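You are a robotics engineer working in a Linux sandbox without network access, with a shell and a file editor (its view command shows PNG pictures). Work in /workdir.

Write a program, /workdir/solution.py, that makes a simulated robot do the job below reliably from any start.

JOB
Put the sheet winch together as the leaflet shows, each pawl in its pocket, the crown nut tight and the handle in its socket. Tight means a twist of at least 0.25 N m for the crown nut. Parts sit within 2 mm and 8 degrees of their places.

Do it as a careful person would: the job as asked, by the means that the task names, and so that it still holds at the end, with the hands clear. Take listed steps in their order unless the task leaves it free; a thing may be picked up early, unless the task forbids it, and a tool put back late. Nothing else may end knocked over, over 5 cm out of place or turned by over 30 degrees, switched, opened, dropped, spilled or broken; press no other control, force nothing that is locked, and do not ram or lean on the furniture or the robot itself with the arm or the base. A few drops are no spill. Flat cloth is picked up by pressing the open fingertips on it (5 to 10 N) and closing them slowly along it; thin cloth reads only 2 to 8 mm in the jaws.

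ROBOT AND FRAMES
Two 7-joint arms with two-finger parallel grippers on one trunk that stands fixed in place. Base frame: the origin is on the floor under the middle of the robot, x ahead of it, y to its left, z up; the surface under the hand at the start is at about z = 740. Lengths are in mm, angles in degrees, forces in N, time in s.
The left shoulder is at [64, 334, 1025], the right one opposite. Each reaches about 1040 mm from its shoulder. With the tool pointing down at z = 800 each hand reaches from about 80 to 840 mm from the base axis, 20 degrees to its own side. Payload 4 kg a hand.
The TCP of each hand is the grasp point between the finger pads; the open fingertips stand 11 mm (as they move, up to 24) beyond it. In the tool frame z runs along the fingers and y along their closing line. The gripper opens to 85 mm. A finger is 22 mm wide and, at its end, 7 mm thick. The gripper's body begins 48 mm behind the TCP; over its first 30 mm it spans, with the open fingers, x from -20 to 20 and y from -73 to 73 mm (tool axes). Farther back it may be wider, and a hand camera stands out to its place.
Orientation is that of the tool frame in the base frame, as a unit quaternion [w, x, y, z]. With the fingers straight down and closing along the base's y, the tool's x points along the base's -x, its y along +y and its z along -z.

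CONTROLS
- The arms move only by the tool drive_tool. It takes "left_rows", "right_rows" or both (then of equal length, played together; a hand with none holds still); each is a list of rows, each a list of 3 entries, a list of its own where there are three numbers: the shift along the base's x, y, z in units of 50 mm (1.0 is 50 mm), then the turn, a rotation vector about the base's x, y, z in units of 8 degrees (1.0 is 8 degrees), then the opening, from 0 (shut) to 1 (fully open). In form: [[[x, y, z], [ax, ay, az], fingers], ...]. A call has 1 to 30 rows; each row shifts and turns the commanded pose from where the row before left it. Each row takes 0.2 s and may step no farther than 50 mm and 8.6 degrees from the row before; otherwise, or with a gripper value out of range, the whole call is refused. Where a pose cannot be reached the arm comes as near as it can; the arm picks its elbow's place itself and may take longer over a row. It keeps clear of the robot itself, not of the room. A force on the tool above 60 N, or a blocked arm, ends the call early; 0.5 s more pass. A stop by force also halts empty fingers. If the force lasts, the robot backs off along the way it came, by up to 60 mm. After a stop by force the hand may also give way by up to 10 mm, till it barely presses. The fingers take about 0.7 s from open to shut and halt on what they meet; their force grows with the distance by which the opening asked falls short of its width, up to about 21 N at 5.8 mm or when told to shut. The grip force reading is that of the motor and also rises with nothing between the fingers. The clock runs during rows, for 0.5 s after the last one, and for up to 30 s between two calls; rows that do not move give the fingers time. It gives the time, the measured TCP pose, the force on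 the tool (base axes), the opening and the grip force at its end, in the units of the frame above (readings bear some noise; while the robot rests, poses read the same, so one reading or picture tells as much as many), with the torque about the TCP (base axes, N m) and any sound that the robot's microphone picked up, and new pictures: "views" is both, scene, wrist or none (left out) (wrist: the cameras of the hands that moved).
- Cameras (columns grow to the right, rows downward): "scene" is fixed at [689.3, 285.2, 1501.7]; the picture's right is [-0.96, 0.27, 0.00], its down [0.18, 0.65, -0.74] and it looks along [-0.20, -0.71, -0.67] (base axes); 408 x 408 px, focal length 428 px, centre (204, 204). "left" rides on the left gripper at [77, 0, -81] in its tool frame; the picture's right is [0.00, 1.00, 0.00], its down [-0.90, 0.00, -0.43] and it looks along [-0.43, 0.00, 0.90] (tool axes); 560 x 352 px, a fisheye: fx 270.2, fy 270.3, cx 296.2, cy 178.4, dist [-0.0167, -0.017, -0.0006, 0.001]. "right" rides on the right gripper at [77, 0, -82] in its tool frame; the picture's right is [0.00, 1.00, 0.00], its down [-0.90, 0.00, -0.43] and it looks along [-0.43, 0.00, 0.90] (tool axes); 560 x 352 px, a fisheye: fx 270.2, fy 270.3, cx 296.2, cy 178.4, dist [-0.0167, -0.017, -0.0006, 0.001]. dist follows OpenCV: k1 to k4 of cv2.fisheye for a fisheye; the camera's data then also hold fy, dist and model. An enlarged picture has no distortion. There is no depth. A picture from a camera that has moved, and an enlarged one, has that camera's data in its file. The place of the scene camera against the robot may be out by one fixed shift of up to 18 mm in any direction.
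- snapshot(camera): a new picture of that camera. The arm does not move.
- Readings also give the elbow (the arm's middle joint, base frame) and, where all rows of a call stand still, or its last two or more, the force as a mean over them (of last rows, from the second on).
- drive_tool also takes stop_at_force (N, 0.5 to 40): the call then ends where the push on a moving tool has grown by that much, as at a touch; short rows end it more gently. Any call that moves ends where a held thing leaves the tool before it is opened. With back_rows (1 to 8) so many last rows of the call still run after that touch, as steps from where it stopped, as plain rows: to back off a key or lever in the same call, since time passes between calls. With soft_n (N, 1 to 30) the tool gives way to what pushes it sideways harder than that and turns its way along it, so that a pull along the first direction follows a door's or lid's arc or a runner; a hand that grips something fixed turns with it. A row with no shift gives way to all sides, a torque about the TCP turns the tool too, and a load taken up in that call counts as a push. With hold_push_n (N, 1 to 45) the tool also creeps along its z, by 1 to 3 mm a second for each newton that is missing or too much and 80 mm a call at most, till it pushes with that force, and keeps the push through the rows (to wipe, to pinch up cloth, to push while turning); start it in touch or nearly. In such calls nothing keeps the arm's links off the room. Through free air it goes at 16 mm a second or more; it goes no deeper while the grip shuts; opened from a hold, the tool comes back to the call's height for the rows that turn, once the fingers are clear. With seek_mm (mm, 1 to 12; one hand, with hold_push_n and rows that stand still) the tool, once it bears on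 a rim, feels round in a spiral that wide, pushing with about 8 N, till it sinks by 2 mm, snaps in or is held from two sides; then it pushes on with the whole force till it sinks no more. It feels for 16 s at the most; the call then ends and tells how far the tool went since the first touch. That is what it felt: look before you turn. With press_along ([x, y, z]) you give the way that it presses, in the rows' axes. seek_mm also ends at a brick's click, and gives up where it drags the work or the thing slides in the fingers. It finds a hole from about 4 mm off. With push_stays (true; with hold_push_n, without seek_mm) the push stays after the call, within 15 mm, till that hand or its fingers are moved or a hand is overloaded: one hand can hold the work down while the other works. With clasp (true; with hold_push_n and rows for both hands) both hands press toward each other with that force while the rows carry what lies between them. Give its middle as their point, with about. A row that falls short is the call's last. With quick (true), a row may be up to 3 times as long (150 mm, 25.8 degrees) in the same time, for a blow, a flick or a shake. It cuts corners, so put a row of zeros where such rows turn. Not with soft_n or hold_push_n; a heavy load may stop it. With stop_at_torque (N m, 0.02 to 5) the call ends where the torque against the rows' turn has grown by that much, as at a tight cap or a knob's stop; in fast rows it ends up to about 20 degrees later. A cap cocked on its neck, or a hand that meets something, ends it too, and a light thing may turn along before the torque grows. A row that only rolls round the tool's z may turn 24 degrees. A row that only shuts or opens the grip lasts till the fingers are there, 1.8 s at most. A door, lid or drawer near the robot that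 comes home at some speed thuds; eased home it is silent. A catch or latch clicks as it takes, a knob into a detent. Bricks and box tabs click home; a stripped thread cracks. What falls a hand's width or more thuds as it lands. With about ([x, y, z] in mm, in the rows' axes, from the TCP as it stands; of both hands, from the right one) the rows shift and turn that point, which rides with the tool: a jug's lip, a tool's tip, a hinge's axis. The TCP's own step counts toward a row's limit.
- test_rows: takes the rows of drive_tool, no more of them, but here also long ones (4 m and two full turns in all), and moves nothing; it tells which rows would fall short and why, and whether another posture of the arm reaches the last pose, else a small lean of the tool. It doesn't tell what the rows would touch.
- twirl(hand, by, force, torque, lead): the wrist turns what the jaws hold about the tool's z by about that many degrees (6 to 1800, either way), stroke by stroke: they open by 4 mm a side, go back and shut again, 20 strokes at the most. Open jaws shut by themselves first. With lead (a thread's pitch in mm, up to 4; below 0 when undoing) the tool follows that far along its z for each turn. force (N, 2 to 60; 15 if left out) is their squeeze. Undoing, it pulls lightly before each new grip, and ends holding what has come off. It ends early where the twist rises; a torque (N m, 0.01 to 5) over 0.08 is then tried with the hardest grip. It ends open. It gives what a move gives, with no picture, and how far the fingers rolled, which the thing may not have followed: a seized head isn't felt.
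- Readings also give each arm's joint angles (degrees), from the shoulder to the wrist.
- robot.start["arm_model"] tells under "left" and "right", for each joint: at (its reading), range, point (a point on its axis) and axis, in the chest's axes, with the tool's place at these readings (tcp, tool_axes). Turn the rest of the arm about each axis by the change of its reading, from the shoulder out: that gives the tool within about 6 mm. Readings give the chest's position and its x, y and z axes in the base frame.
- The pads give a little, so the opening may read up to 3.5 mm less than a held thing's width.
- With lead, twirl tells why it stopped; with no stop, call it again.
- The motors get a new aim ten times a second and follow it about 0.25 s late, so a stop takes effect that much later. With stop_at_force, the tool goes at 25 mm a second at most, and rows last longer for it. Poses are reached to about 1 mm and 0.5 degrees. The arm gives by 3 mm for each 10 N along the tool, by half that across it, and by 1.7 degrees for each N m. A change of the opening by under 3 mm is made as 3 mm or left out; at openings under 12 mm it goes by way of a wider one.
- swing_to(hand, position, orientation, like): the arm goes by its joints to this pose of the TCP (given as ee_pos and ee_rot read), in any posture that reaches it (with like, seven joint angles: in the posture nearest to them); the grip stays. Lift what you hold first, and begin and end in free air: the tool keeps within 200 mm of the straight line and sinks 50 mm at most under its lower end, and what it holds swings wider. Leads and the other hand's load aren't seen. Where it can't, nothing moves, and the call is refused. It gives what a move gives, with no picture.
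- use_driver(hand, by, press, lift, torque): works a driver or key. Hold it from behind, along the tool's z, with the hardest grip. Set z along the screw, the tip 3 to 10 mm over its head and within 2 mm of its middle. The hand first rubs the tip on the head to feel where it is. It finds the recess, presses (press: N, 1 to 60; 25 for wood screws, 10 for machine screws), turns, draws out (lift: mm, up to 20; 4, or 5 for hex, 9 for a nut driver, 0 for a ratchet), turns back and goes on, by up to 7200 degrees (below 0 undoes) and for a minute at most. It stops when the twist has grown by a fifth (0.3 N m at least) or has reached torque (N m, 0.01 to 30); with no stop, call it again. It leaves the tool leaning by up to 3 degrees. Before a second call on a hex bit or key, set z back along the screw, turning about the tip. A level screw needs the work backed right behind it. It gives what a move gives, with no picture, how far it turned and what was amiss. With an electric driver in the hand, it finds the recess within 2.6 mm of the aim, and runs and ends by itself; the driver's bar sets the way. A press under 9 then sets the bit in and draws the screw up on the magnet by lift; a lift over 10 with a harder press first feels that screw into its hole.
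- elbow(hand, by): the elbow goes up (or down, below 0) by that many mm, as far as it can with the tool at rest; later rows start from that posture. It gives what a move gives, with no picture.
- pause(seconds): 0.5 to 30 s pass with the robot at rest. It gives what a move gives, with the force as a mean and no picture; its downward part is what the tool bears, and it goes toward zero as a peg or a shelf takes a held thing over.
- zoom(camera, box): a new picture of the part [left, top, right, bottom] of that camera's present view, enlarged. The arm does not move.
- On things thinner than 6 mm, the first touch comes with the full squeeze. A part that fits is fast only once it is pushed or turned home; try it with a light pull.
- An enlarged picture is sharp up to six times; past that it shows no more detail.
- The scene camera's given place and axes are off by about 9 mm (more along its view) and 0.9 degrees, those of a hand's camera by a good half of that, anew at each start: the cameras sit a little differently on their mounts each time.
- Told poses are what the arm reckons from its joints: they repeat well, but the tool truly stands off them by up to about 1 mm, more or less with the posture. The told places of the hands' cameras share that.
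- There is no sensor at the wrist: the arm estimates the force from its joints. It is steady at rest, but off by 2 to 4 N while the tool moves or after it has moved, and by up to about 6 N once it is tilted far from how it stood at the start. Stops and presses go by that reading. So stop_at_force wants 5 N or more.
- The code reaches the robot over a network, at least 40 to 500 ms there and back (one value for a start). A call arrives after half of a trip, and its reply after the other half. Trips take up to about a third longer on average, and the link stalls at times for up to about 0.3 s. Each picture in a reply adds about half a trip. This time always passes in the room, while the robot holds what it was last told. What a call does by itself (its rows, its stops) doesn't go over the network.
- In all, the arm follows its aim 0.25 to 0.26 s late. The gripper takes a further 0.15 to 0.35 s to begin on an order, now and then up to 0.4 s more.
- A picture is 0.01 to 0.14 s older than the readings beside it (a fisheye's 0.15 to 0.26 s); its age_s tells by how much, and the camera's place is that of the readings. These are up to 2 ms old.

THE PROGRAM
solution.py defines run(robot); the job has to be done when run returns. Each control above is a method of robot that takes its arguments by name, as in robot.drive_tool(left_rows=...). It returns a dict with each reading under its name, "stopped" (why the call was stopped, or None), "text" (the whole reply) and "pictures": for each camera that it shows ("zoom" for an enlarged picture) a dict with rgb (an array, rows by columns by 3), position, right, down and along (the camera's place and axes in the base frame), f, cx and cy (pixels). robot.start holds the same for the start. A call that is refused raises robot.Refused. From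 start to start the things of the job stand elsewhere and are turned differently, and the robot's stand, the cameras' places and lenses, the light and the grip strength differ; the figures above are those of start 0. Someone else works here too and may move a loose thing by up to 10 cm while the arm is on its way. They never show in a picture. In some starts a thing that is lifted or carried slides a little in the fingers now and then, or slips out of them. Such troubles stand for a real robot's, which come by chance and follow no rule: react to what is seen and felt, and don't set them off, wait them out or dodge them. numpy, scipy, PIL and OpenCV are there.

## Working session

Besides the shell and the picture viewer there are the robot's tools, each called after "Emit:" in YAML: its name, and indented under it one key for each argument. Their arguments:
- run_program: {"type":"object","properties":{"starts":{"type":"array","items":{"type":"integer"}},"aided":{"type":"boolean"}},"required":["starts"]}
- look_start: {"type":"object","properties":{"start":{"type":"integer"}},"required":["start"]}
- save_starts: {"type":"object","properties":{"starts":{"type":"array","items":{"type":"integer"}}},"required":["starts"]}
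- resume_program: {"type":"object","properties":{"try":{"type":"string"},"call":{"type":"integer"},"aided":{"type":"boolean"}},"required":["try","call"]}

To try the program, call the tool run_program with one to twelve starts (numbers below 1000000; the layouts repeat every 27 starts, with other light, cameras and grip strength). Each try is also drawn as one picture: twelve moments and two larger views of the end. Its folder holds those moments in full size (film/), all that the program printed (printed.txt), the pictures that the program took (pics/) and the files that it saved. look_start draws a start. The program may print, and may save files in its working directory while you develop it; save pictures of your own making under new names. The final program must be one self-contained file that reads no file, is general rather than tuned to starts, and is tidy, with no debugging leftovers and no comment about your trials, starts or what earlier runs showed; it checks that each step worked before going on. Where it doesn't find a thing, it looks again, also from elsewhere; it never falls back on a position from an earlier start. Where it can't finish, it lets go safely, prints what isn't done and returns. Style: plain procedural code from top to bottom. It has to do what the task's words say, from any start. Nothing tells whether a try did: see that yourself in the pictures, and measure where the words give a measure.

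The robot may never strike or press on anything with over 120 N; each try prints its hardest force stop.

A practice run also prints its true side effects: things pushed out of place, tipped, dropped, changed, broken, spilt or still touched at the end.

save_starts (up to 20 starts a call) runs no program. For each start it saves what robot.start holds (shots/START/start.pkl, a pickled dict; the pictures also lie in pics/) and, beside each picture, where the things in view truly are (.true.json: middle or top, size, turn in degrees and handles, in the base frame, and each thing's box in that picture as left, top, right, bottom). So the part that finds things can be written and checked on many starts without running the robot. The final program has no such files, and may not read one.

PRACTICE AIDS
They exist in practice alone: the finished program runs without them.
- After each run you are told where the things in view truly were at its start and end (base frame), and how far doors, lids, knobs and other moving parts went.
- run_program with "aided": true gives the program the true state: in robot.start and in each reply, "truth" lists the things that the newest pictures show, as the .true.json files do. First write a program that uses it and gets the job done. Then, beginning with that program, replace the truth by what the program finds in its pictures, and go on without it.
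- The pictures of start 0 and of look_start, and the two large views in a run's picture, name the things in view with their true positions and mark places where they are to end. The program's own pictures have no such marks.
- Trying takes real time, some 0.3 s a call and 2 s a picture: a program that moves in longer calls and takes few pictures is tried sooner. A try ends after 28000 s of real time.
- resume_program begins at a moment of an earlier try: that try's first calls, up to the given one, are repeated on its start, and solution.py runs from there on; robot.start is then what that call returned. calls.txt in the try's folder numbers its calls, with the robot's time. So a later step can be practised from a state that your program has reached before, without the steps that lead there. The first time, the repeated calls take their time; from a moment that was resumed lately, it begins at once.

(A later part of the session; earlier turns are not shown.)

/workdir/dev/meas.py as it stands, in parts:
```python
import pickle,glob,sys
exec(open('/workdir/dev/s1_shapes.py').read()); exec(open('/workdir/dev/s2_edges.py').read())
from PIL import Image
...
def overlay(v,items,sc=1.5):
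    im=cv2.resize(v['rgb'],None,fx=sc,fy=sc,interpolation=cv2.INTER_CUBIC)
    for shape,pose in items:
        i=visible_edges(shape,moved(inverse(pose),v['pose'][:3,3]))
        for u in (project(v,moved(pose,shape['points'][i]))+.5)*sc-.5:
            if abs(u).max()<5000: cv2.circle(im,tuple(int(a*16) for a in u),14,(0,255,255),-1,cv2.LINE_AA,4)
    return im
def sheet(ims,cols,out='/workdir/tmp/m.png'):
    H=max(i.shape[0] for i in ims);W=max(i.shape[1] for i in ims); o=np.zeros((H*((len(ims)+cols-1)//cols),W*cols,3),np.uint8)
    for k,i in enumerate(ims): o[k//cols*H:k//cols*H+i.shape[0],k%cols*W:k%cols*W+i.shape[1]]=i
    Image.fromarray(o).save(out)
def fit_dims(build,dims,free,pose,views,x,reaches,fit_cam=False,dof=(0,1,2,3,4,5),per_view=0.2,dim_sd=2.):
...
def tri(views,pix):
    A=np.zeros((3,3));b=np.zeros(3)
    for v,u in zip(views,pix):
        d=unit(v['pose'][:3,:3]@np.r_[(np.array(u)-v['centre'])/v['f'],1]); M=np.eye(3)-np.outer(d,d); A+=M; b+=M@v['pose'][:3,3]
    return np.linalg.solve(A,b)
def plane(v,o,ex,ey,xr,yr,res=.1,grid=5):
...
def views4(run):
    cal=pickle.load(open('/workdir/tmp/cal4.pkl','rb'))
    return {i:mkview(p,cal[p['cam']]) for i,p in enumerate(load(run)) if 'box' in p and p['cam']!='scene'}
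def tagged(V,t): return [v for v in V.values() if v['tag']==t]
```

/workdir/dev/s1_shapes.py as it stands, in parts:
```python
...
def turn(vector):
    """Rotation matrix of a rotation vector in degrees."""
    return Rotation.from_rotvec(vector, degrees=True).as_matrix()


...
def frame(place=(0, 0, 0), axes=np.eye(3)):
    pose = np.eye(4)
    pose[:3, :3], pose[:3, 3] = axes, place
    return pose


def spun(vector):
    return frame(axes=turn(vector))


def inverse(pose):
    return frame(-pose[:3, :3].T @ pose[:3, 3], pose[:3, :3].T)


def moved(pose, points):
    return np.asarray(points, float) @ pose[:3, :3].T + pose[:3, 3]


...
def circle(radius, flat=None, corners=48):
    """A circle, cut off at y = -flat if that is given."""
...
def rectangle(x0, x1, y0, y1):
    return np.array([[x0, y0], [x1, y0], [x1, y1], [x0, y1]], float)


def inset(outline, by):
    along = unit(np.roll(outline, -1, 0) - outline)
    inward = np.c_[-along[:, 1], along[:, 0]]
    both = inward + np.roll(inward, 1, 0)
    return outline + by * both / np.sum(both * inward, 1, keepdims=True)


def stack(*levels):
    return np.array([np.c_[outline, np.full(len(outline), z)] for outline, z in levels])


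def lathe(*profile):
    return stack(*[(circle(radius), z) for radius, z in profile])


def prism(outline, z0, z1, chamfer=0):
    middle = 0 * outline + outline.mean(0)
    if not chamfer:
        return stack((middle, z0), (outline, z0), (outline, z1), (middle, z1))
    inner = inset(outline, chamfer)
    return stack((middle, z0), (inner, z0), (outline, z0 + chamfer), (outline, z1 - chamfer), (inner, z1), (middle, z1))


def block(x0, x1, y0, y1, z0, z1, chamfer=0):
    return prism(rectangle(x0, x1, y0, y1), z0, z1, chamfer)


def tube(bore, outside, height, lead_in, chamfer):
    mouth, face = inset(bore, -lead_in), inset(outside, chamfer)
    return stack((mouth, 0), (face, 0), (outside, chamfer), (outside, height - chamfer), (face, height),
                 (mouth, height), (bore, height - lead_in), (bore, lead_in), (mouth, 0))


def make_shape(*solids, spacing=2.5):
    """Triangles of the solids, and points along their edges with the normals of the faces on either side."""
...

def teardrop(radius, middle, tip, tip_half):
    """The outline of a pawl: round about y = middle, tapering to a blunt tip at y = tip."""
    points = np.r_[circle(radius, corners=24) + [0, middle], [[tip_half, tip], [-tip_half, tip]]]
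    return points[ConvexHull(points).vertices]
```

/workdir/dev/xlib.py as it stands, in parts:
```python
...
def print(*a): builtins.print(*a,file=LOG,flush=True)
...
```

View /workdir/tmp/m.png

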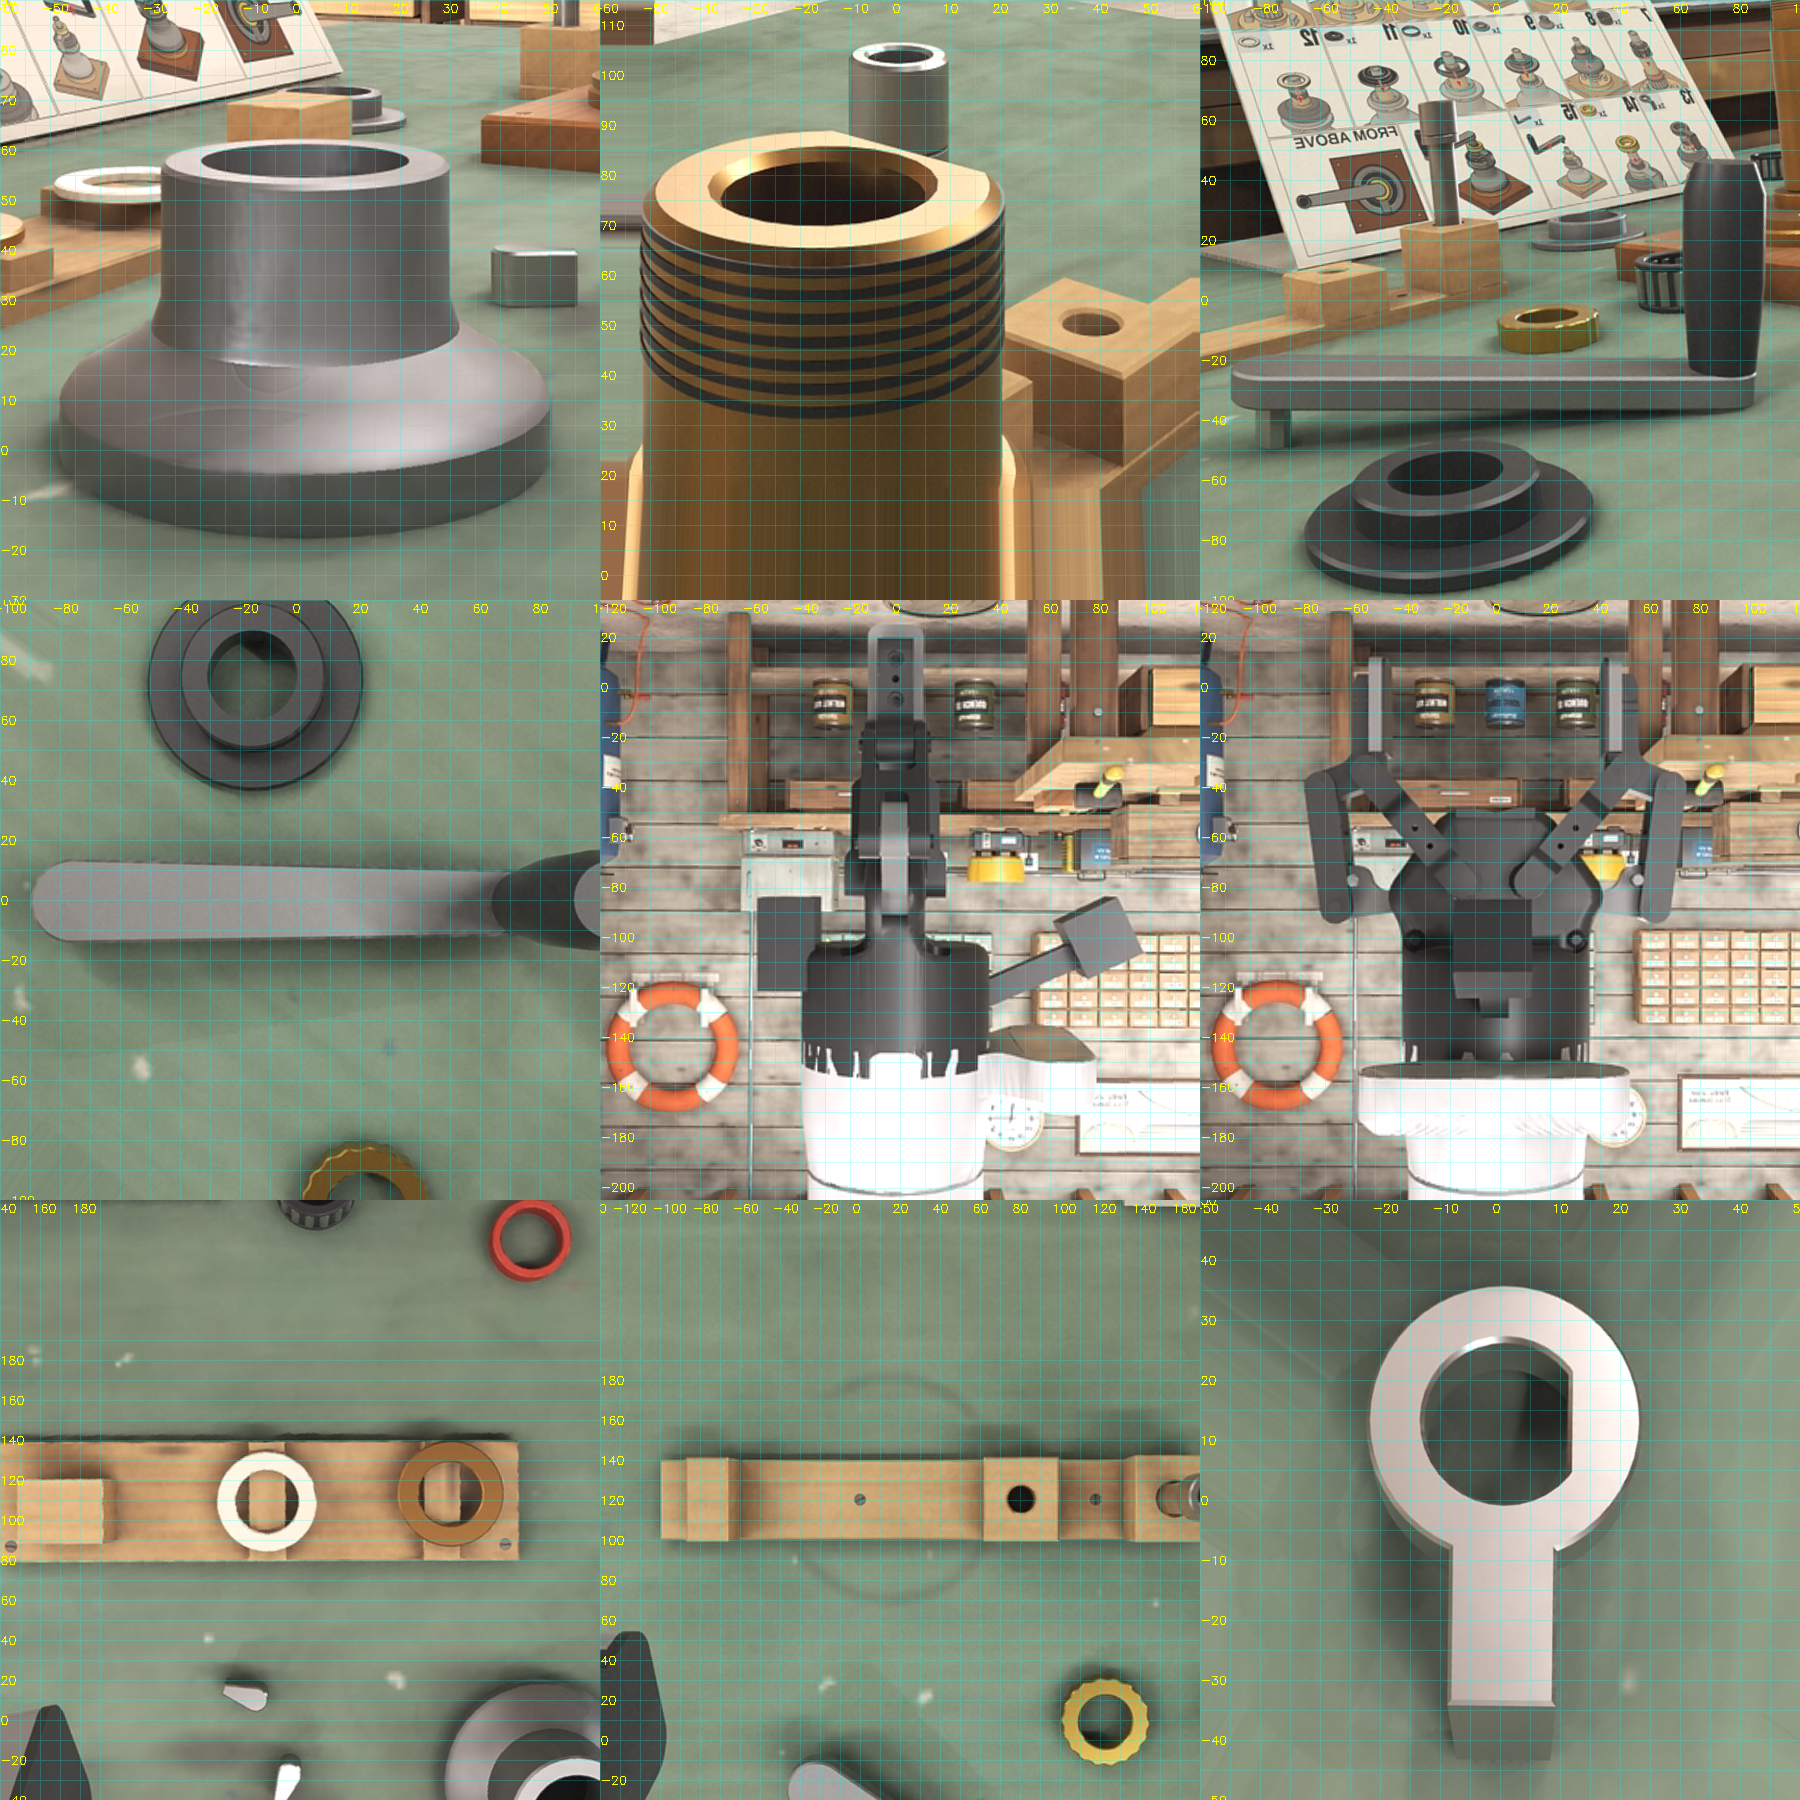

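```bash
cd /workdir
cat > dev/fitparts.py <<'E'
exec(open('dev/meas.py').read())
V=views4(9); W=views4(6)
def td(r,m,t,h,a0=12):
    a=np.radians(np.linspace(180-a0,360+a0,15)); return np.r_[np.c_[r*np.cos(a),m+r*np.sin(a)],[[h,t],[-h,t]]]
def O(d): return type('o',(),d)
def ring(d): g=O(d); return [tube(circle(g.ri),circle(g.ro),g.h,g.ci,g.co)]
def jaw(d): g=O(d); return [lathe((g.ri,0),(g.ro,0),(g.ro,g.z1-g.c1),(g.ro-g.c1,g.z1),(g.rh,g.z2),(g.rh,g.h-g.co),(g.rh-g.co,g.h),(g.ri,g.h),(g.ri,0))]
def drum(d): g=O(d); return [lathe((g.ri,10),(45,10),(45,0),(g.ro,0),(g.ro,g.z1),(g.r2,g.z2),(g.rh,g.z3),(g.rh,g.h-g.co),(g.rh-g.co,g.h),(g.ri,g.h),(g.ri,10))]
def bearing_(d): g=O(d); t=tube(circle(g.ri),circle(g.ro),g.t,g.ci,g.co); return [t,t+[0,0,g.h-g.t],lathe((17,2),(g.rm,2),(g.rm,20),(17,20),(17,2))]
def pawl(d): g=O(d); return [prism(td(g.r,-5,g.t,g.hw),0,g.h,g.co)]
def spindle(d): g=O(d); return [lathe((g.rs,30),(g.rs,g.z1),(g.ro-g.c1,g.z1),(g.ro,g.z1+g.c1),(g.ro,g.h-g.co),(g.ro-g.co,g.h),(g.ri+g.ci,g.h),(g.ri,g.h-g.ci),(g.ri,g.h-15),(0,g.h-15))]
def feeder(d): g=O(d); return [tube(circle(g.ri,g.fl),circle(g.ro),g.h,g.ci,g.co),block(-g.L,-20,-g.w,g.w,g.za,g.h,g.ca),block(-g.L,-g.L+g.t,-g.w,g.w,-g.dn,g.h,g.ca)]
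def handle(d):
    g=O(d); a=np.radians(np.linspace(90,270,15)); c=np.c_[np.cos(a),np.sin(a)]
    return [prism(np.r_[g.r1*c,[g.L,0]-g.r2*c],0,g.h,g.co),moved(spun(Z*g.ang),prism(circle(g.rs,corners=8),-g.dn,1,g.cs)),
      lathe((g.g0,g.h),(g.g1,g.z1),(g.g1,g.z2),(g.g2,g.z3),(0,g.z3))+[g.L,0,0]]
def nut(d):
    g=O(d); k=72; return [tube(circle(g.ri,corners=k),circle(1,corners=k)*(g.ro-g.fl*np.tile([0,.7,1,.7],18))[:,None],g.h,g.ci,g.co)]
F=frame([612,51,745],turn(Z*-177)@turn(X*-22))@frame([0,12,7.5],turn(Z*90))
H=frame([586,-336,781],turn(Z*126)@turn(Y*5.5))@frame([-75,0,-34])
R=lambda ri,ro,h:dict(ri=ri,ro=ro,h=h,ci=.7,co=.6)
J=dict(thrust=(ring,R(15.5,25.5,4),frame([763,283,757]),'thrust','thrust washer'),
 nylon=(ring,R(15.5,24,4),frame([760,195,757]),'nylon','nylon washer'),
 spacer=(ring,R(15.5,19.5,10),frame([890,327,740]),'spacer','bearing spacer'),
 strip=(ring,R(26.5,30,10),frame([501,-183,740]),'','stripper ring'),
 bearing=(bearing_,dict(R(16.2,20.3,22),t=2.5,rm=19.5),frame([657,-178,740]),'','roller bearing'),
 wide=(jaw,dict(ri=21,ro=38,z1=4,c1=.8,z2=6,rh=26,h=16,co=.8),frame([836,-76,740]),'','wide-bore jaw'),
 crown=(jaw,dict(ri=15.5,ro=38,z1=4,c1=.8,z2=4.5,rh=25,h=14,co=.8),frame([535,-396,740]),'','crown jaw'),
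 drum=(drum,dict(ri=21,ro=49,z1=11,r2=31,z2=25,rh=29,z3=31,h=57,co=1),frame([620,331,740]),'drum','winch drum'),
 pawl=(pawl,dict(r=6,t=12,hw=2.5,h=15,co=.6),frame([526,74,740],turn(Z*86)),'pawl',''),
 spindle=(spindle,dict(rs=7,z1=75,ro=10,c1=.7,h=97,co=.7,ri=6,ci=.8),frame([770,-230,748]),'spindle','winch spindle'),
 feeder=(feeder,dict(ri=13.5,fl=10.7,ro=23,h=10,ci=.8,co=.6,L=47,w=9,za=2,ca=.6,t=6,dn=25),F,'feeder','feeder arm'),
 handle=(handle,dict(r1=14,r2=11,L=151,h=10,co=.9,rs=6,ang=0,dn=14,cs=.7,g0=11,g1=13,z1=30,z2=68,g2=9,z3=82),H,'handle|stud','winch handle'),
 nut=(nut,dict(R(13.3,22,11),fl=1),frame([659,-258,740],turn(Z*130)),'nut',''))
ims=[]
for n in (sys.argv[1:] or J):
    b,d,pose,t1,t2=J[n]; vs=[v for t in t1.split('|') for v in tagged(V,t)]+tagged(W,t2)
    if n=='spindle': vs=vs[2:]
    if n=='crown': vs+=[V[63],V[65]]
    dof=(0,1,2,3,4,5) if n in('feeder','handle') else (0,1,2,5) if n in('pawl','nut') else (0,1,2)
    import io,contextlib
    for v in vs: v['told']=v['pose']
    x=np.zeros(6)
    with contextlib.redirect_stdout(io.StringIO()):
        d,pose,x=fit_dims(b,d,[],pose,vs,x,[2,2,1.5,1.5,1,1],dof=dof,per_view=2)
    print(n,end=' ')
    d,pose,x=fit_dims(b,d,list(d),pose,vs,x,[1.2,1,1,.7,.7,.5,.5,.4,.4,.3,.3,.3,.25,.25,.2,.2,.2],dof=dof,per_view=2,dim_sd=.5)
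    s=make_shape(*b(d),spacing=1.5); ims+=[overlay(v,[(s,pose)],.85) for v in (vs if sys.argv[1:] else [vs[-1]])]
sheet(ims,4)
E
export OMP_NUM_THREADS=1; python3 dev/fitparts.py | sed 's/cam \[[^]]*\]//'
```

```text
thrust rms 0.048 pose [763.37 282.09 757.62] [-0.  0. -0.]  shift [0.26 0.27 0.31] {'ri': 15.35, 'ro': 25.48, 'h': 4.04, 'ci': 0.72, 'co': 0.71}
nylon rms 0.043 pose [759.89 193.79 757.66] [-0.  0. -0.]  shift [0.2  0.15 0.21] {'ri': 15.33, 'ro': 24.01, 'h': 3.81, 'ci': 0.73, 'co': 0.71}
spacer rms 0.043 pose [890.2  325.29 740.58] [-0. -0. -0.]  shift [0.16 0.13 0.44] {'ri': 15.34, 'ro': 19.51, 'h': 10.09, 'ci': 0.72, 'co': 0.72}
strip rms 0.046 pose [ 502.05 -183.23  739.89] [-0.  0. -0.]  shift [0.1  0.04 0.06] {'ri': 26.35, 'ro': 29.8, 'h': 9.21, 'ci': -0.0, 'co': 0.0}
bearing rms 0.073 pose [ 657.28 -178.24  739.32] [-0.  0. -0.]  shift [0.08 0.03 0.15] {'ri': 16.13, 'ro': 20.52, 'h': 22.04, 'ci': -0.01, 'co': 0.73, 't': 1.48, 'rm': 18.83}
wide rms 0.042 pose [836.63 -76.81 739.43] [0. 0. 0.]  shift [0.13 0.07 0.  ] {'ri': 20.95, 'ro': 37.97, 'z1': 4.97, 'c1': 1.01, 'z2': 4.98, 'rh': 25.99, 'h': 15.97, 'co': 1.01}
crown rms 0.053 pose [ 535.46 -396.06  740.24] [-0.  0.  0.]  shift [0.09 0.12 0.23] {'ri': 15.33, 'ro': 37.97, 'z1': 4.17, 'c1': 1.02, 'z2': 4.16, 'rh': 25.0, 'h': 13.18, 'co': 1.02}
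drum rms 0.064 pose [620.36 329.42 741.22] [0. 0. 0.]  shift [0.5  0.19 0.13] {'ri': 20.93, 'ro': 48.86, 'z1': 10.97, 'r2': 30.91, 'z2': 23.95, 'rh': 28.94, 'z3': 29.46, 'h': 56.7, 'co': 1.01}
pawl rms 0.037 pose [525.62  72.83 740.64] [-0.    0.   86.05]  shift [0.14 0.17 0.06] {'r': 6.04, 't': 12.0, 'hw': 2.52, 'h': 15.01, 'co': 0.81}
spindle rms 0.057 pose [ 770.77 -230.29  746.97] [-0. -0. -0.]  shift [0.21 0.07 0.17] {'rs': 6.96, 'z1': 74.97, 'ro': 10.02, 'c1': 0.01, 'h': 97.03, 'co': 0.81, 'ri': 6.16, 'ci': 0.83}
feeder rms 0.045 pose [612.32  35.8  749.03] [ 16.71  17.41 -86.49]  shift [0.22 0.2  0.53] {'ri': 13.35, 'fl': 10.55, 'ro': 23.01, 'h': 9.05, 'ci': 0.72, 'co': 0.71, 'L': 47.0, 'w': 9.03, 'za': -0.0, 'ca': 0.72, 't': 6.04, 'dn': 25.27}
handle rms 0.117 pose [ 632.8  -399.51  755.77] [ -7.09   1.88 125.67]  shift [0.51 0.28 0.29] {'r1': 13.11, 'r2': 10.28, 'L': 150.54, 'h': 9.68, 'co': 0.0, 'rs': 5.98, 'ang': -1.94, 'dn': 15.11, 'cs': 0.03, 'g0': 10.45, 'g1': 13.32, 'z1': 35.28, 'z2': 70.46, 'g2': 10.03, 'z3': 79.96}
nut rms 0.044 pose [ 660.08 -258.1   738.84] [  0.     0.   132.33]  shift [0.03 0.04 0.05] {'ri': 13.37, 'ro': 22.58, 'h': 11.05, 'ci': 0.61, 'co': 0.6, 'fl': 1.47}
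```

View /workdir/tmp/m.png

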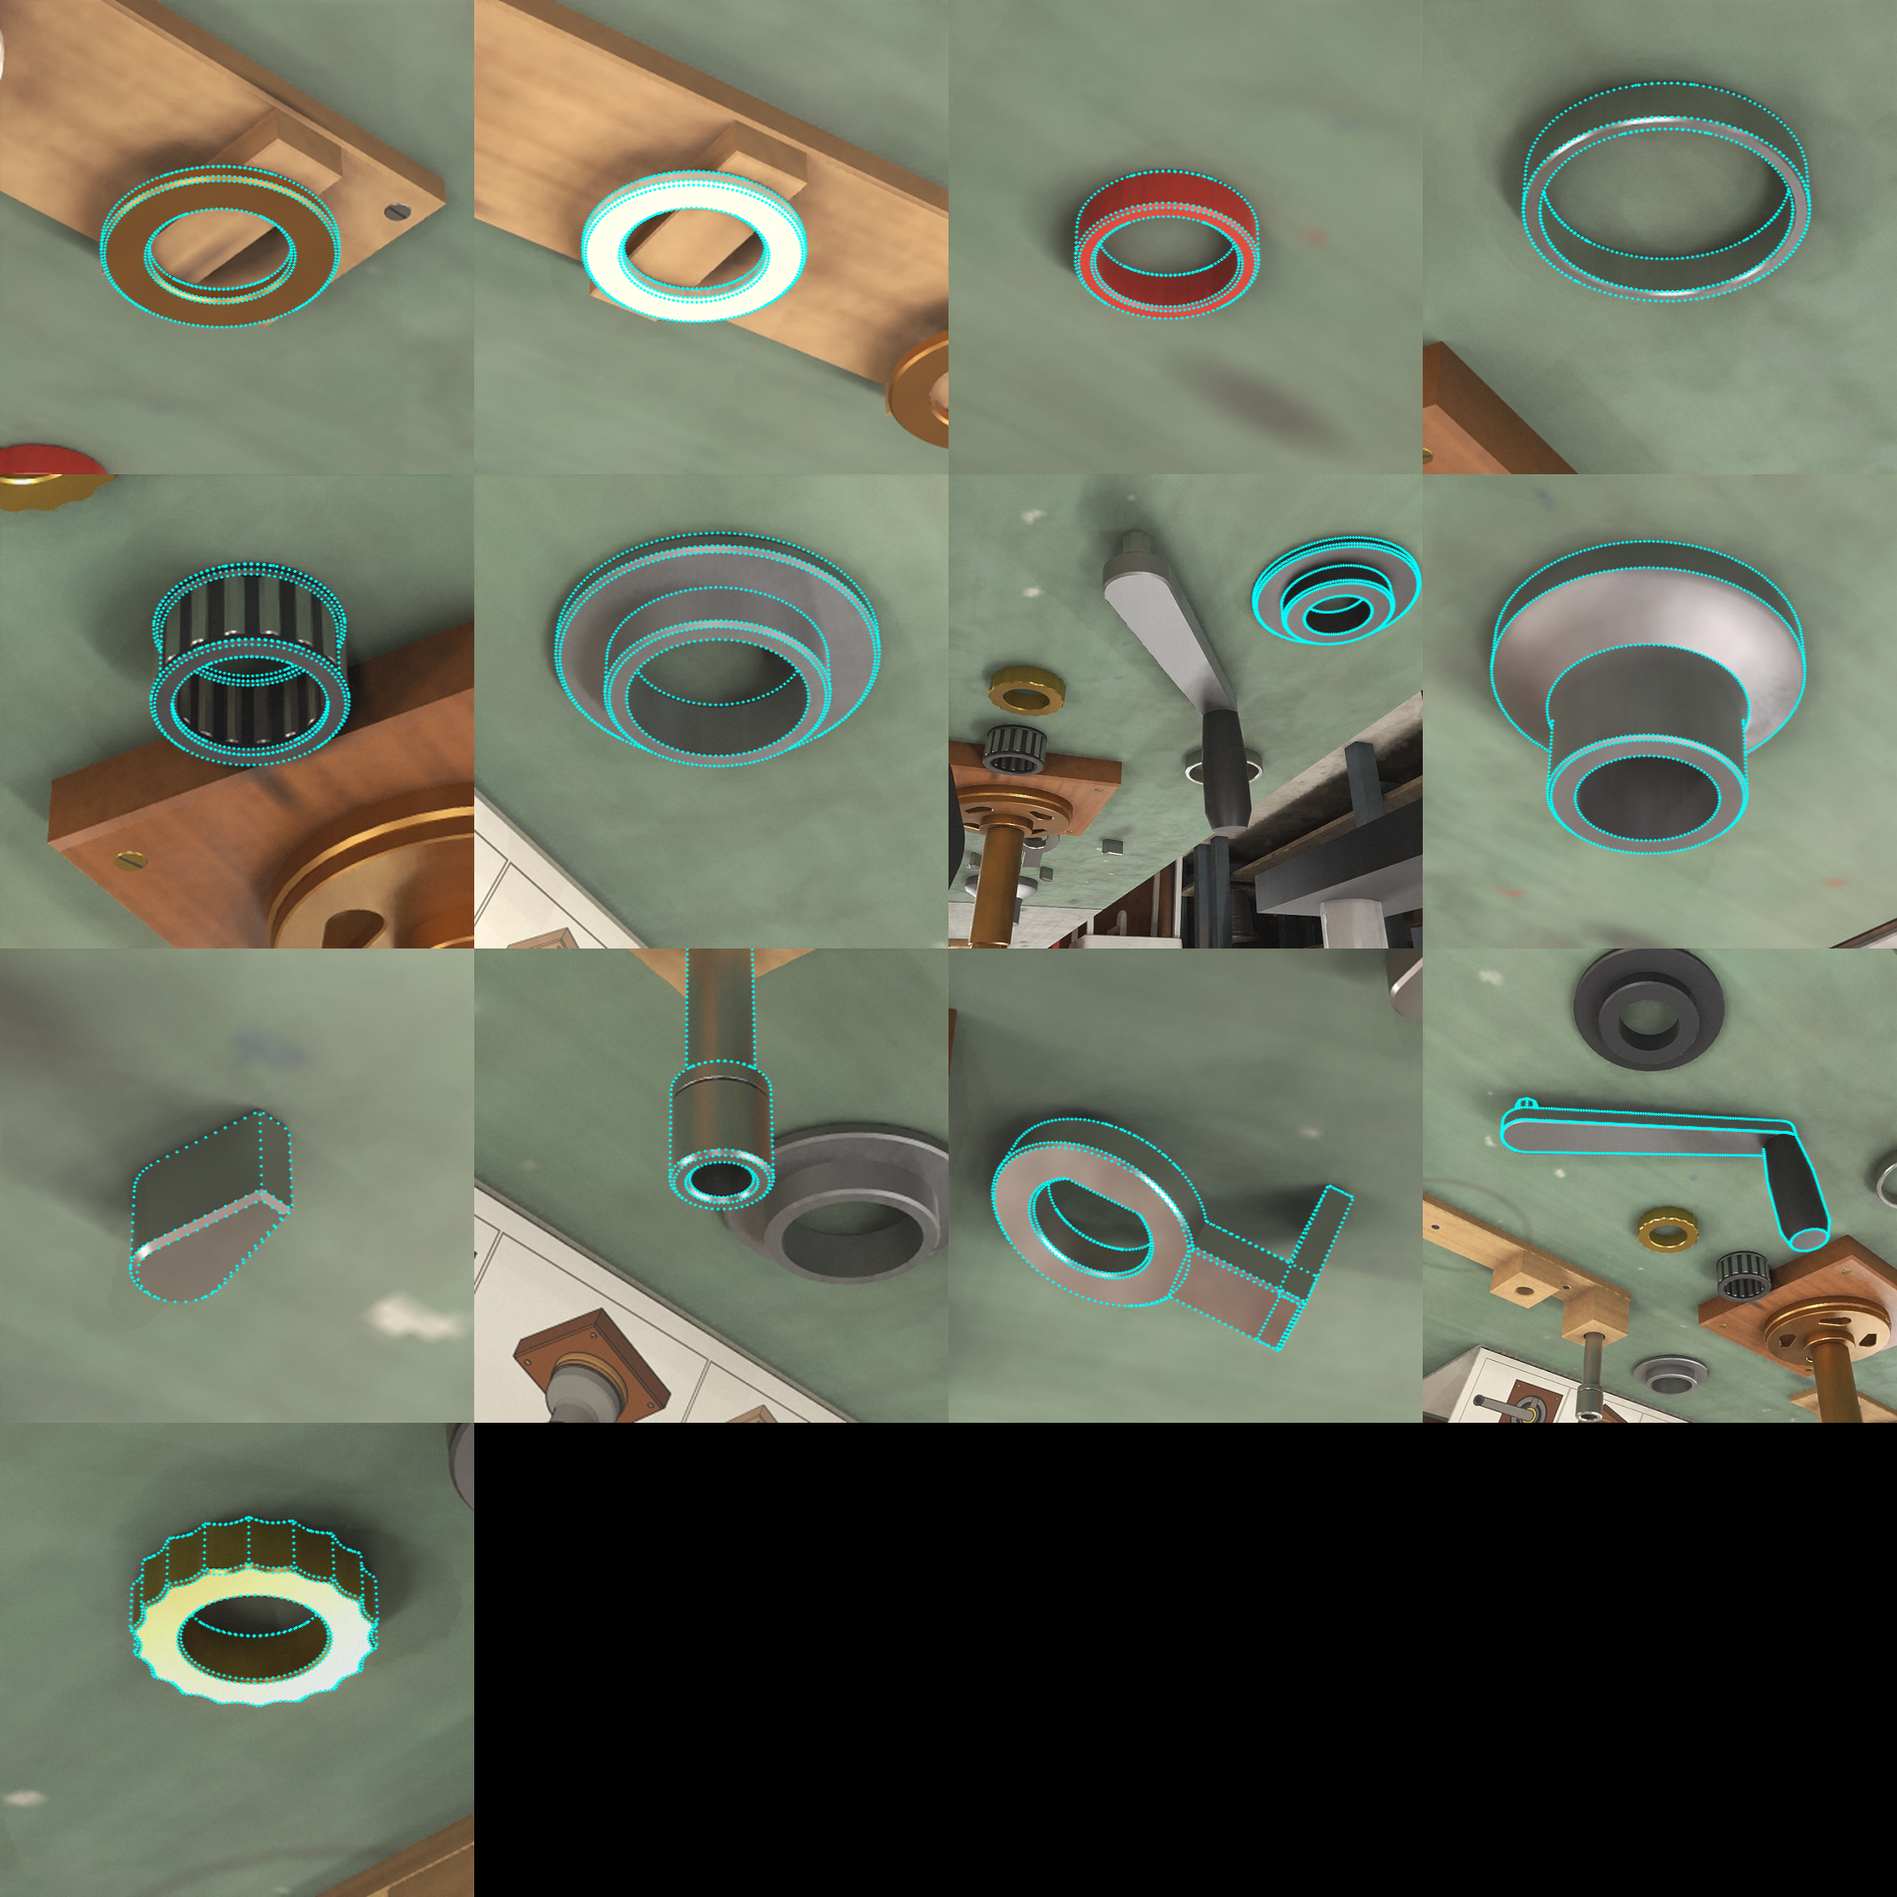

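```bash
cd /workdir; python3 - <<'E'
s=open('dev/fitparts.py').read()
s=s.replace("R(26.5,30,10)","R(26.35,29.8,10.4)").replace("dict(ri=15.5,ro=38,z1=4,c1=.8,z2=4.5,rh=25,h=14,co=.8)","dict(ri=15.35,ro=38,z1=5,c1=1,z2=5,rh=25,h=14,co=1)")
s=s.replace("dict(ri=13.5,fl=10.7,ro=23,h=10,ci=.8,co=.6,L=47,w=9,za=2,ca=.6,t=6,dn=25)","dict(ri=13.35,fl=10.55,ro=23,h=9,ci=.7,co=.7,L=47,w=9,za=0,ca=.7,t=6,dn=26)")
s=s.replace("dict(r1=14,r2=11,L=151,h=10,co=.9,rs=6,ang=0,dn=14,cs=.7,g0=11,g1=13,z1=30,z2=68,g2=9,z3=82)","dict(r1=13.5,r2=11,L=150,h=11,co=1,rs=6,ang=0,dn=15,cs=.7,g0=10.5,g1=13.3,z1=35,z2=70,g2=10,z3=81)")
s=s.replace("list(d),pose,vs","[k for k in d if k[0]!='c'],pose,vs").replace("[1.2,1,1,.7,.7,.5","[.7,.7,.5")
s=s.replace("ims=[]\n","""def rackL(d): g=O(d); return [block(-g.w,g.w,g.y0,g.y1,0,g.h),block(-g.a,g.a,275-g.b,275+g.b,g.h,g.h1),block(-g.a,g.a,360-g.b,360+g.b,g.h,g.h1),block(g.x2,g.x3,g.y2,g.y3,g.h,g.h2)]
def rackR(d): g=O(d); return [block(-g.w,g.w,g.y0,g.y1,0,g.h),block(-g.w,g.w,-150-g.b,-150+g.b,g.h,g.h1),block(-g.w,g.w,g.y2,g.y3,g.h,g.h2),block(-g.w,g.w,g.y4,g.y5,g.h,g.h3)]
J['rackL']=(rackL,dict(w=30,y0=138,y1=398,h=7,a=28,b=9,h1=17,x2=-20,x3=10,y2=160,y3=198,h2=36),frame([760,-80,740]),'rackL|nylon|thrust','')
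J['rackR']=(rackR,dict(w=20,y0=-400,y1=-130,h=8,b=18,h1=38,y2=-238,y3=-202,h2=26,y4=-380,y5=-360,h3=26),frame([770,-80,740]),'rackR','winch spindle')
ims=[]
""").replace("[.7,.7,.5,","([3,3,2,2,2,1.5,1.5,1,1] if 'rack' in n else [])+[.7,.7,.5,").replace("(vs if sys.argv[1:] else [vs[-1]])","(vs[:3:2] if 'rack' in n else vs[1:5] if n=='handle' else [])")
open('dev/fitparts.py','w').write(s)
E
export OMP_NUM_THREADS=1; python3 dev/fitparts.py strip crown feeder handle rackL rackR | sed 's/cam \[[^]]*\]//'
cat > tmp/t.py <<'E'
exec(open('dev/meas.py').read())
V=views4(9); W=views4(6)
k=560/324
for a,b in [((1174-972,52),(1548-1296,112)),((1069-972,138),(1373-1296,91)),((1109-972,240),(1361-1296,236)),((1252-972,216),(1539-1296,243))]:
    print(tri([V[49],V[51]],[np.array(a)*k,np.array(b)*k])-[650,-80,740])
E
python3 tmp/t.py
```

```text
strip rms 0.053 pose [ 502.07 -183.2   739.24] [-0.  0.  0.]  shift [0.12 0.01 0.1 ] {'ri': 26.32, 'ro': 29.8, 'h': 10.49}
crown rms 0.054 pose [ 535.45 -396.07  740.24] [-0.  0.  0.]  shift [0.08 0.13 0.22] {'ri': 15.33, 'ro': 37.97, 'z1': 4.16, 'z2': 4.16, 'rh': 24.99, 'h': 13.18}
feeder rms 0.046 pose [612.32  35.81 749.02] [ 16.7  17.4 -86.5]  shift [0.23 0.21 0.51] {'ri': 13.36, 'fl': 10.57, 'ro': 23.01, 'h': 9.03, 'L': 46.99, 'w': 9.03, 'za': 0.01, 't': 6.03, 'dn': 25.94}
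handle rms 0.110 pose [ 632.54 -399.23  755.69] [ -7.14   1.98 125.66]  shift [0.33 0.14 0.33] {'r1': 14.02, 'r2': 10.99, 'L': 150.05, 'h': 11.02, 'rs': 6.01, 'ang': -0.38, 'dn': 15.71, 'g0': 10.77, 'g1': 13.35, 'z1': 39.02, 'z2': 70.23, 'g2': 10.03, 'z3': 80.06}
rackL rms 0.136 pose [759.52 -81.36 740.84] [ 0.  0. -0.]  shift [0.83 0.26 0.46] {'w': 29.89, 'y0': 137.95, 'y1': 400.33, 'h': 7.0, 'a': 28.94, 'b': 8.69, 'h1': 16.64, 'x2': -19.1, 'x3': 10.8, 'y2': 160.35, 'y3': 200.27, 'h2': 35.41}
rackR rms 0.110 pose [770.56 -80.21 739.03] [-0. -0. -0.]  shift [0.18 0.21 0.54] {'w': 20.04, 'y0': -400.16, 'y1': -130.05, 'h': 6.99, 'b': 18.06, 'h1': 39.22, 'y2': -238.07, 'y3': -202.1, 'h2': 27.17, 'y4': -380.1, 'y5': -360.32, 'h3': 27.36}
[280.18 235.17 -19.01]
[ 266.7  -160.95   -4.49]
[ 419.01 -163.2   263.48]
[390.97 261.07 277.12]
```

View /workdir/tmp/m.png

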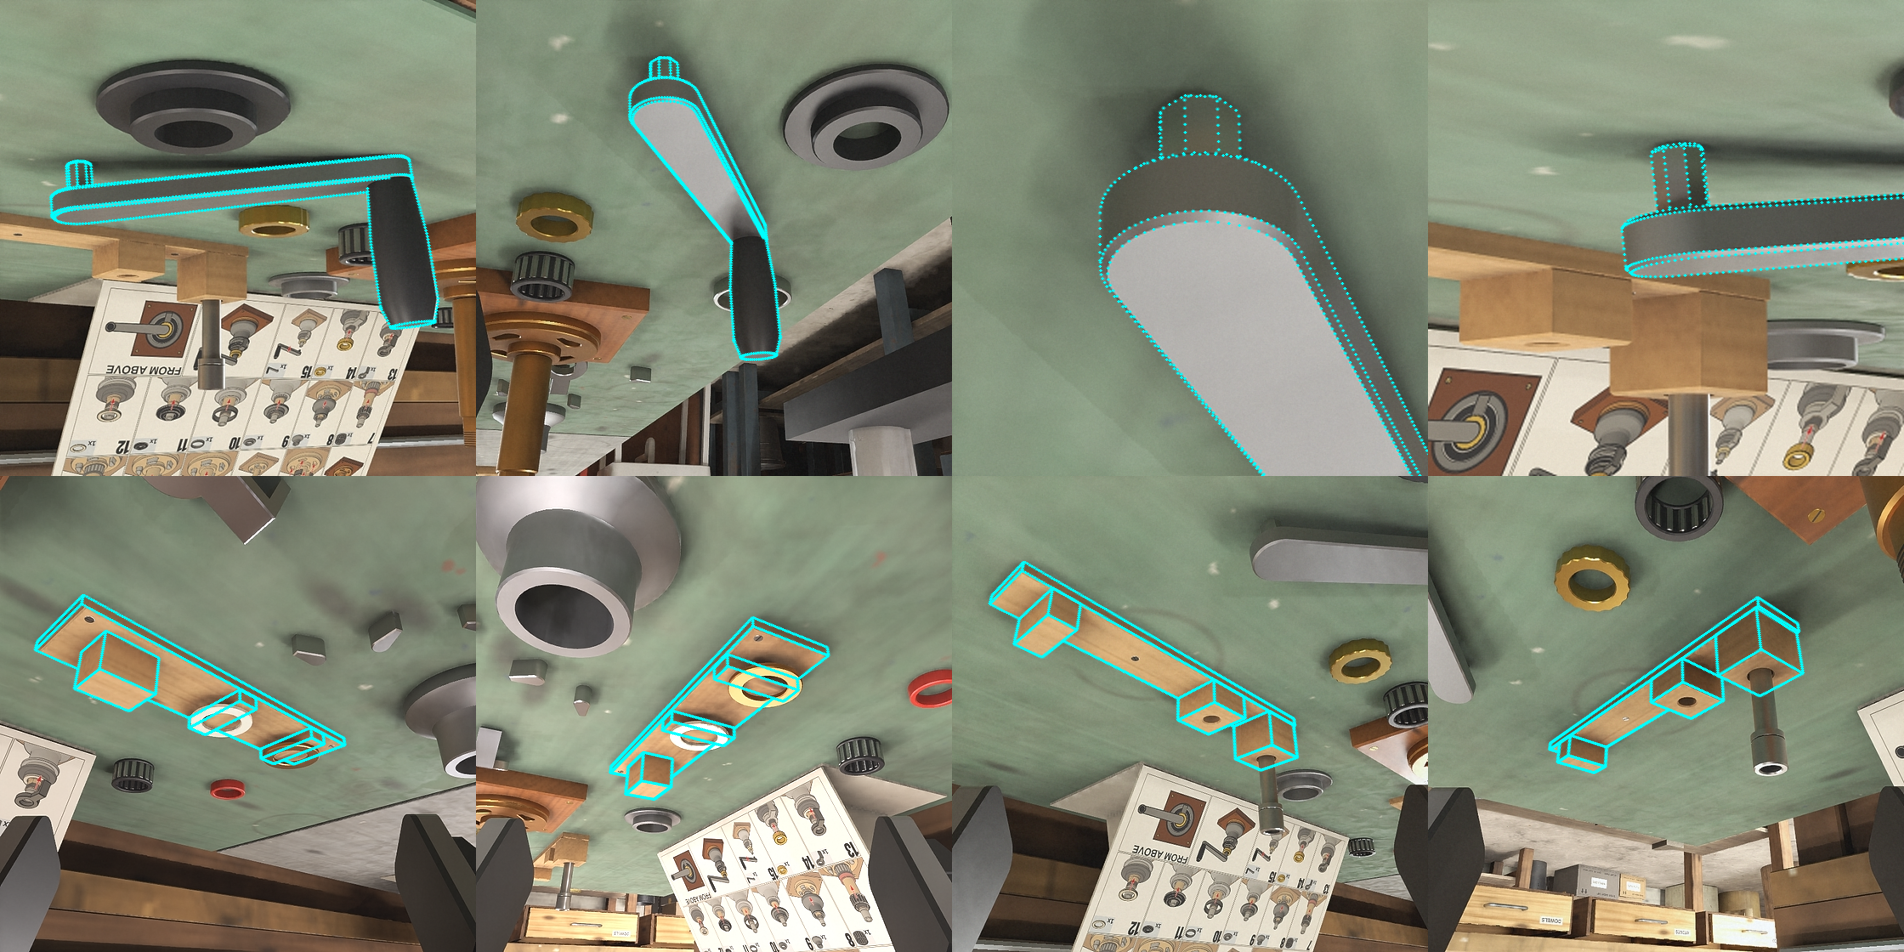

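```bash
cd /workdir
cat >> dev/s1_shapes.py <<'E'


def ring(bore, outside, height, chamfer=0.7):
    return make_shape(tube(circle(bore), circle(outside), height, chamfer, chamfer))


def jaw(bore, hub, height):
    return make_shape(lathe((bore, 0), (37.2, 0), (38, 0.8), (38, 4), (37, 5), (hub, 5), (hub, height - 1),
                            (hub - 1, height), (bore, height), (bore, 0)))


def winch_base():
    """Origin on the bench under the post; x leads away from the bench's front, the post's flat faces -y."""
    neck, pocket = circle(13.05, flat=10.25), teardrop(6.6, 12.6, 3.1) + [33.5, 0]
    solids = [block(-75, 75, -75, 75, -2, 20, 2),
              lathe((52, 20), (52, 26.8), (50.9, 27.9), (50.2, 27.9), (50.2, 32.4), (49.6, 33), (21, 33), (21, 40.4),
                    (20.4, 41), (15, 41), (15, 124.5), (14, 125.5), (0, 125.5)),
              stack((neck, 125.5), (neck, 145), (inset(neck, 1), 146), (circle(8.4), 146), (circle(7.4), 145),
                    (circle(7.4), 125.5))]
    for quarter in range(4):
        place = spun((45 + 90 * quarter) * Z)
        solids.append(moved(place, stack((inset(pocket, -2), 33.3), (inset(pocket, -0.6), 33.02), (pocket, 32.75), (pocket, 28))))
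        solids.append(moved(place, prism(circle(3.8, corners=16) + [86.3, 0], 19, 20.3)))
    return make_shape(*solids)


def feeder_arm():
    outline = circle(23)
    outline[21:28] = [[-21.17, 9], [-35, 9], [-47, 9], [-47, 0], [-47, -9], [-35, -9], [-21.17, -9]]
    leg = rectangle(-47, -41, -9, 9)
    return make_shape(tube(circle(13.35, flat=10.55), outline, 9, 0.7, 0.7), prism(leg, -26, 1.4, 0.7)[:4])


def winch_handle():
    half_round = circle(1, corners=28)[7:22]
    return make_shape(prism(np.r_[14 * half_round, [150, 0] - 11 * half_round], 0, 11, 1),
                      prism(circle(6, corners=8), -16, 1, 0.8),
                      lathe((10.7, 11), (13.4, 40), (13.4, 70), (10, 80), (0, 80)) + [150, 0, 0])


def crown_nut():
    flutes = circle(1, corners=72) * np.tile([22.3, 21.7, 21.2, 21.7], 18)[:, None]
    return make_shape(tube(circle(13.35, corners=72), flutes, 11, 0.6, 0.6))
E
python3 - <<'E'
s=open('/workdir/dev/s1_shapes.py').read()
s=s.replace('''def teardrop(radius, middle, tip, tip_half):
    """The outline of a pawl: round about y = middle, tapering to a blunt tip at y = tip."""
    points = np.r_[circle(radius, corners=24) + [0, middle]''','''def teardrop(radius, tip, tip_half):
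    """The outline of a pawl or its pocket: round at -y, tapering to a blunt tip at +y."""
    points = np.r_[circle(radius, corners=24) - [0, 5]''')
open('/workdir/dev/s1_shapes.py','w').write(s)
E
cat > tmp/t.py <<'E'
exec(open('dev/meas.py').read())
W=views4(6)
M=frame([76.9,0,-80.8],np.c_[Y,[-.9027,0,-.4303],[-.4303,0,.9027]])
ims=[]
for i in (27,31):
    v=W[i]; T=v['told']@inverse(M); w=v['src']['w']; print(w)
    ims+=[plane(v,moved(T,[11,w/2,0]),T[:3,1],T[:3,2],(-25,35),(-35,25),.1),plane(v,moved(T,[0,w/2,0]),T[:3,0],T[:3,2],(-30,30),(-35,25),.1)]
sheet([(255*(i/255.)**.6).astype('uint8') for i in ims[:3]],3)
E
python3 tmp/t.py
```

```text
85.2
38.4
```

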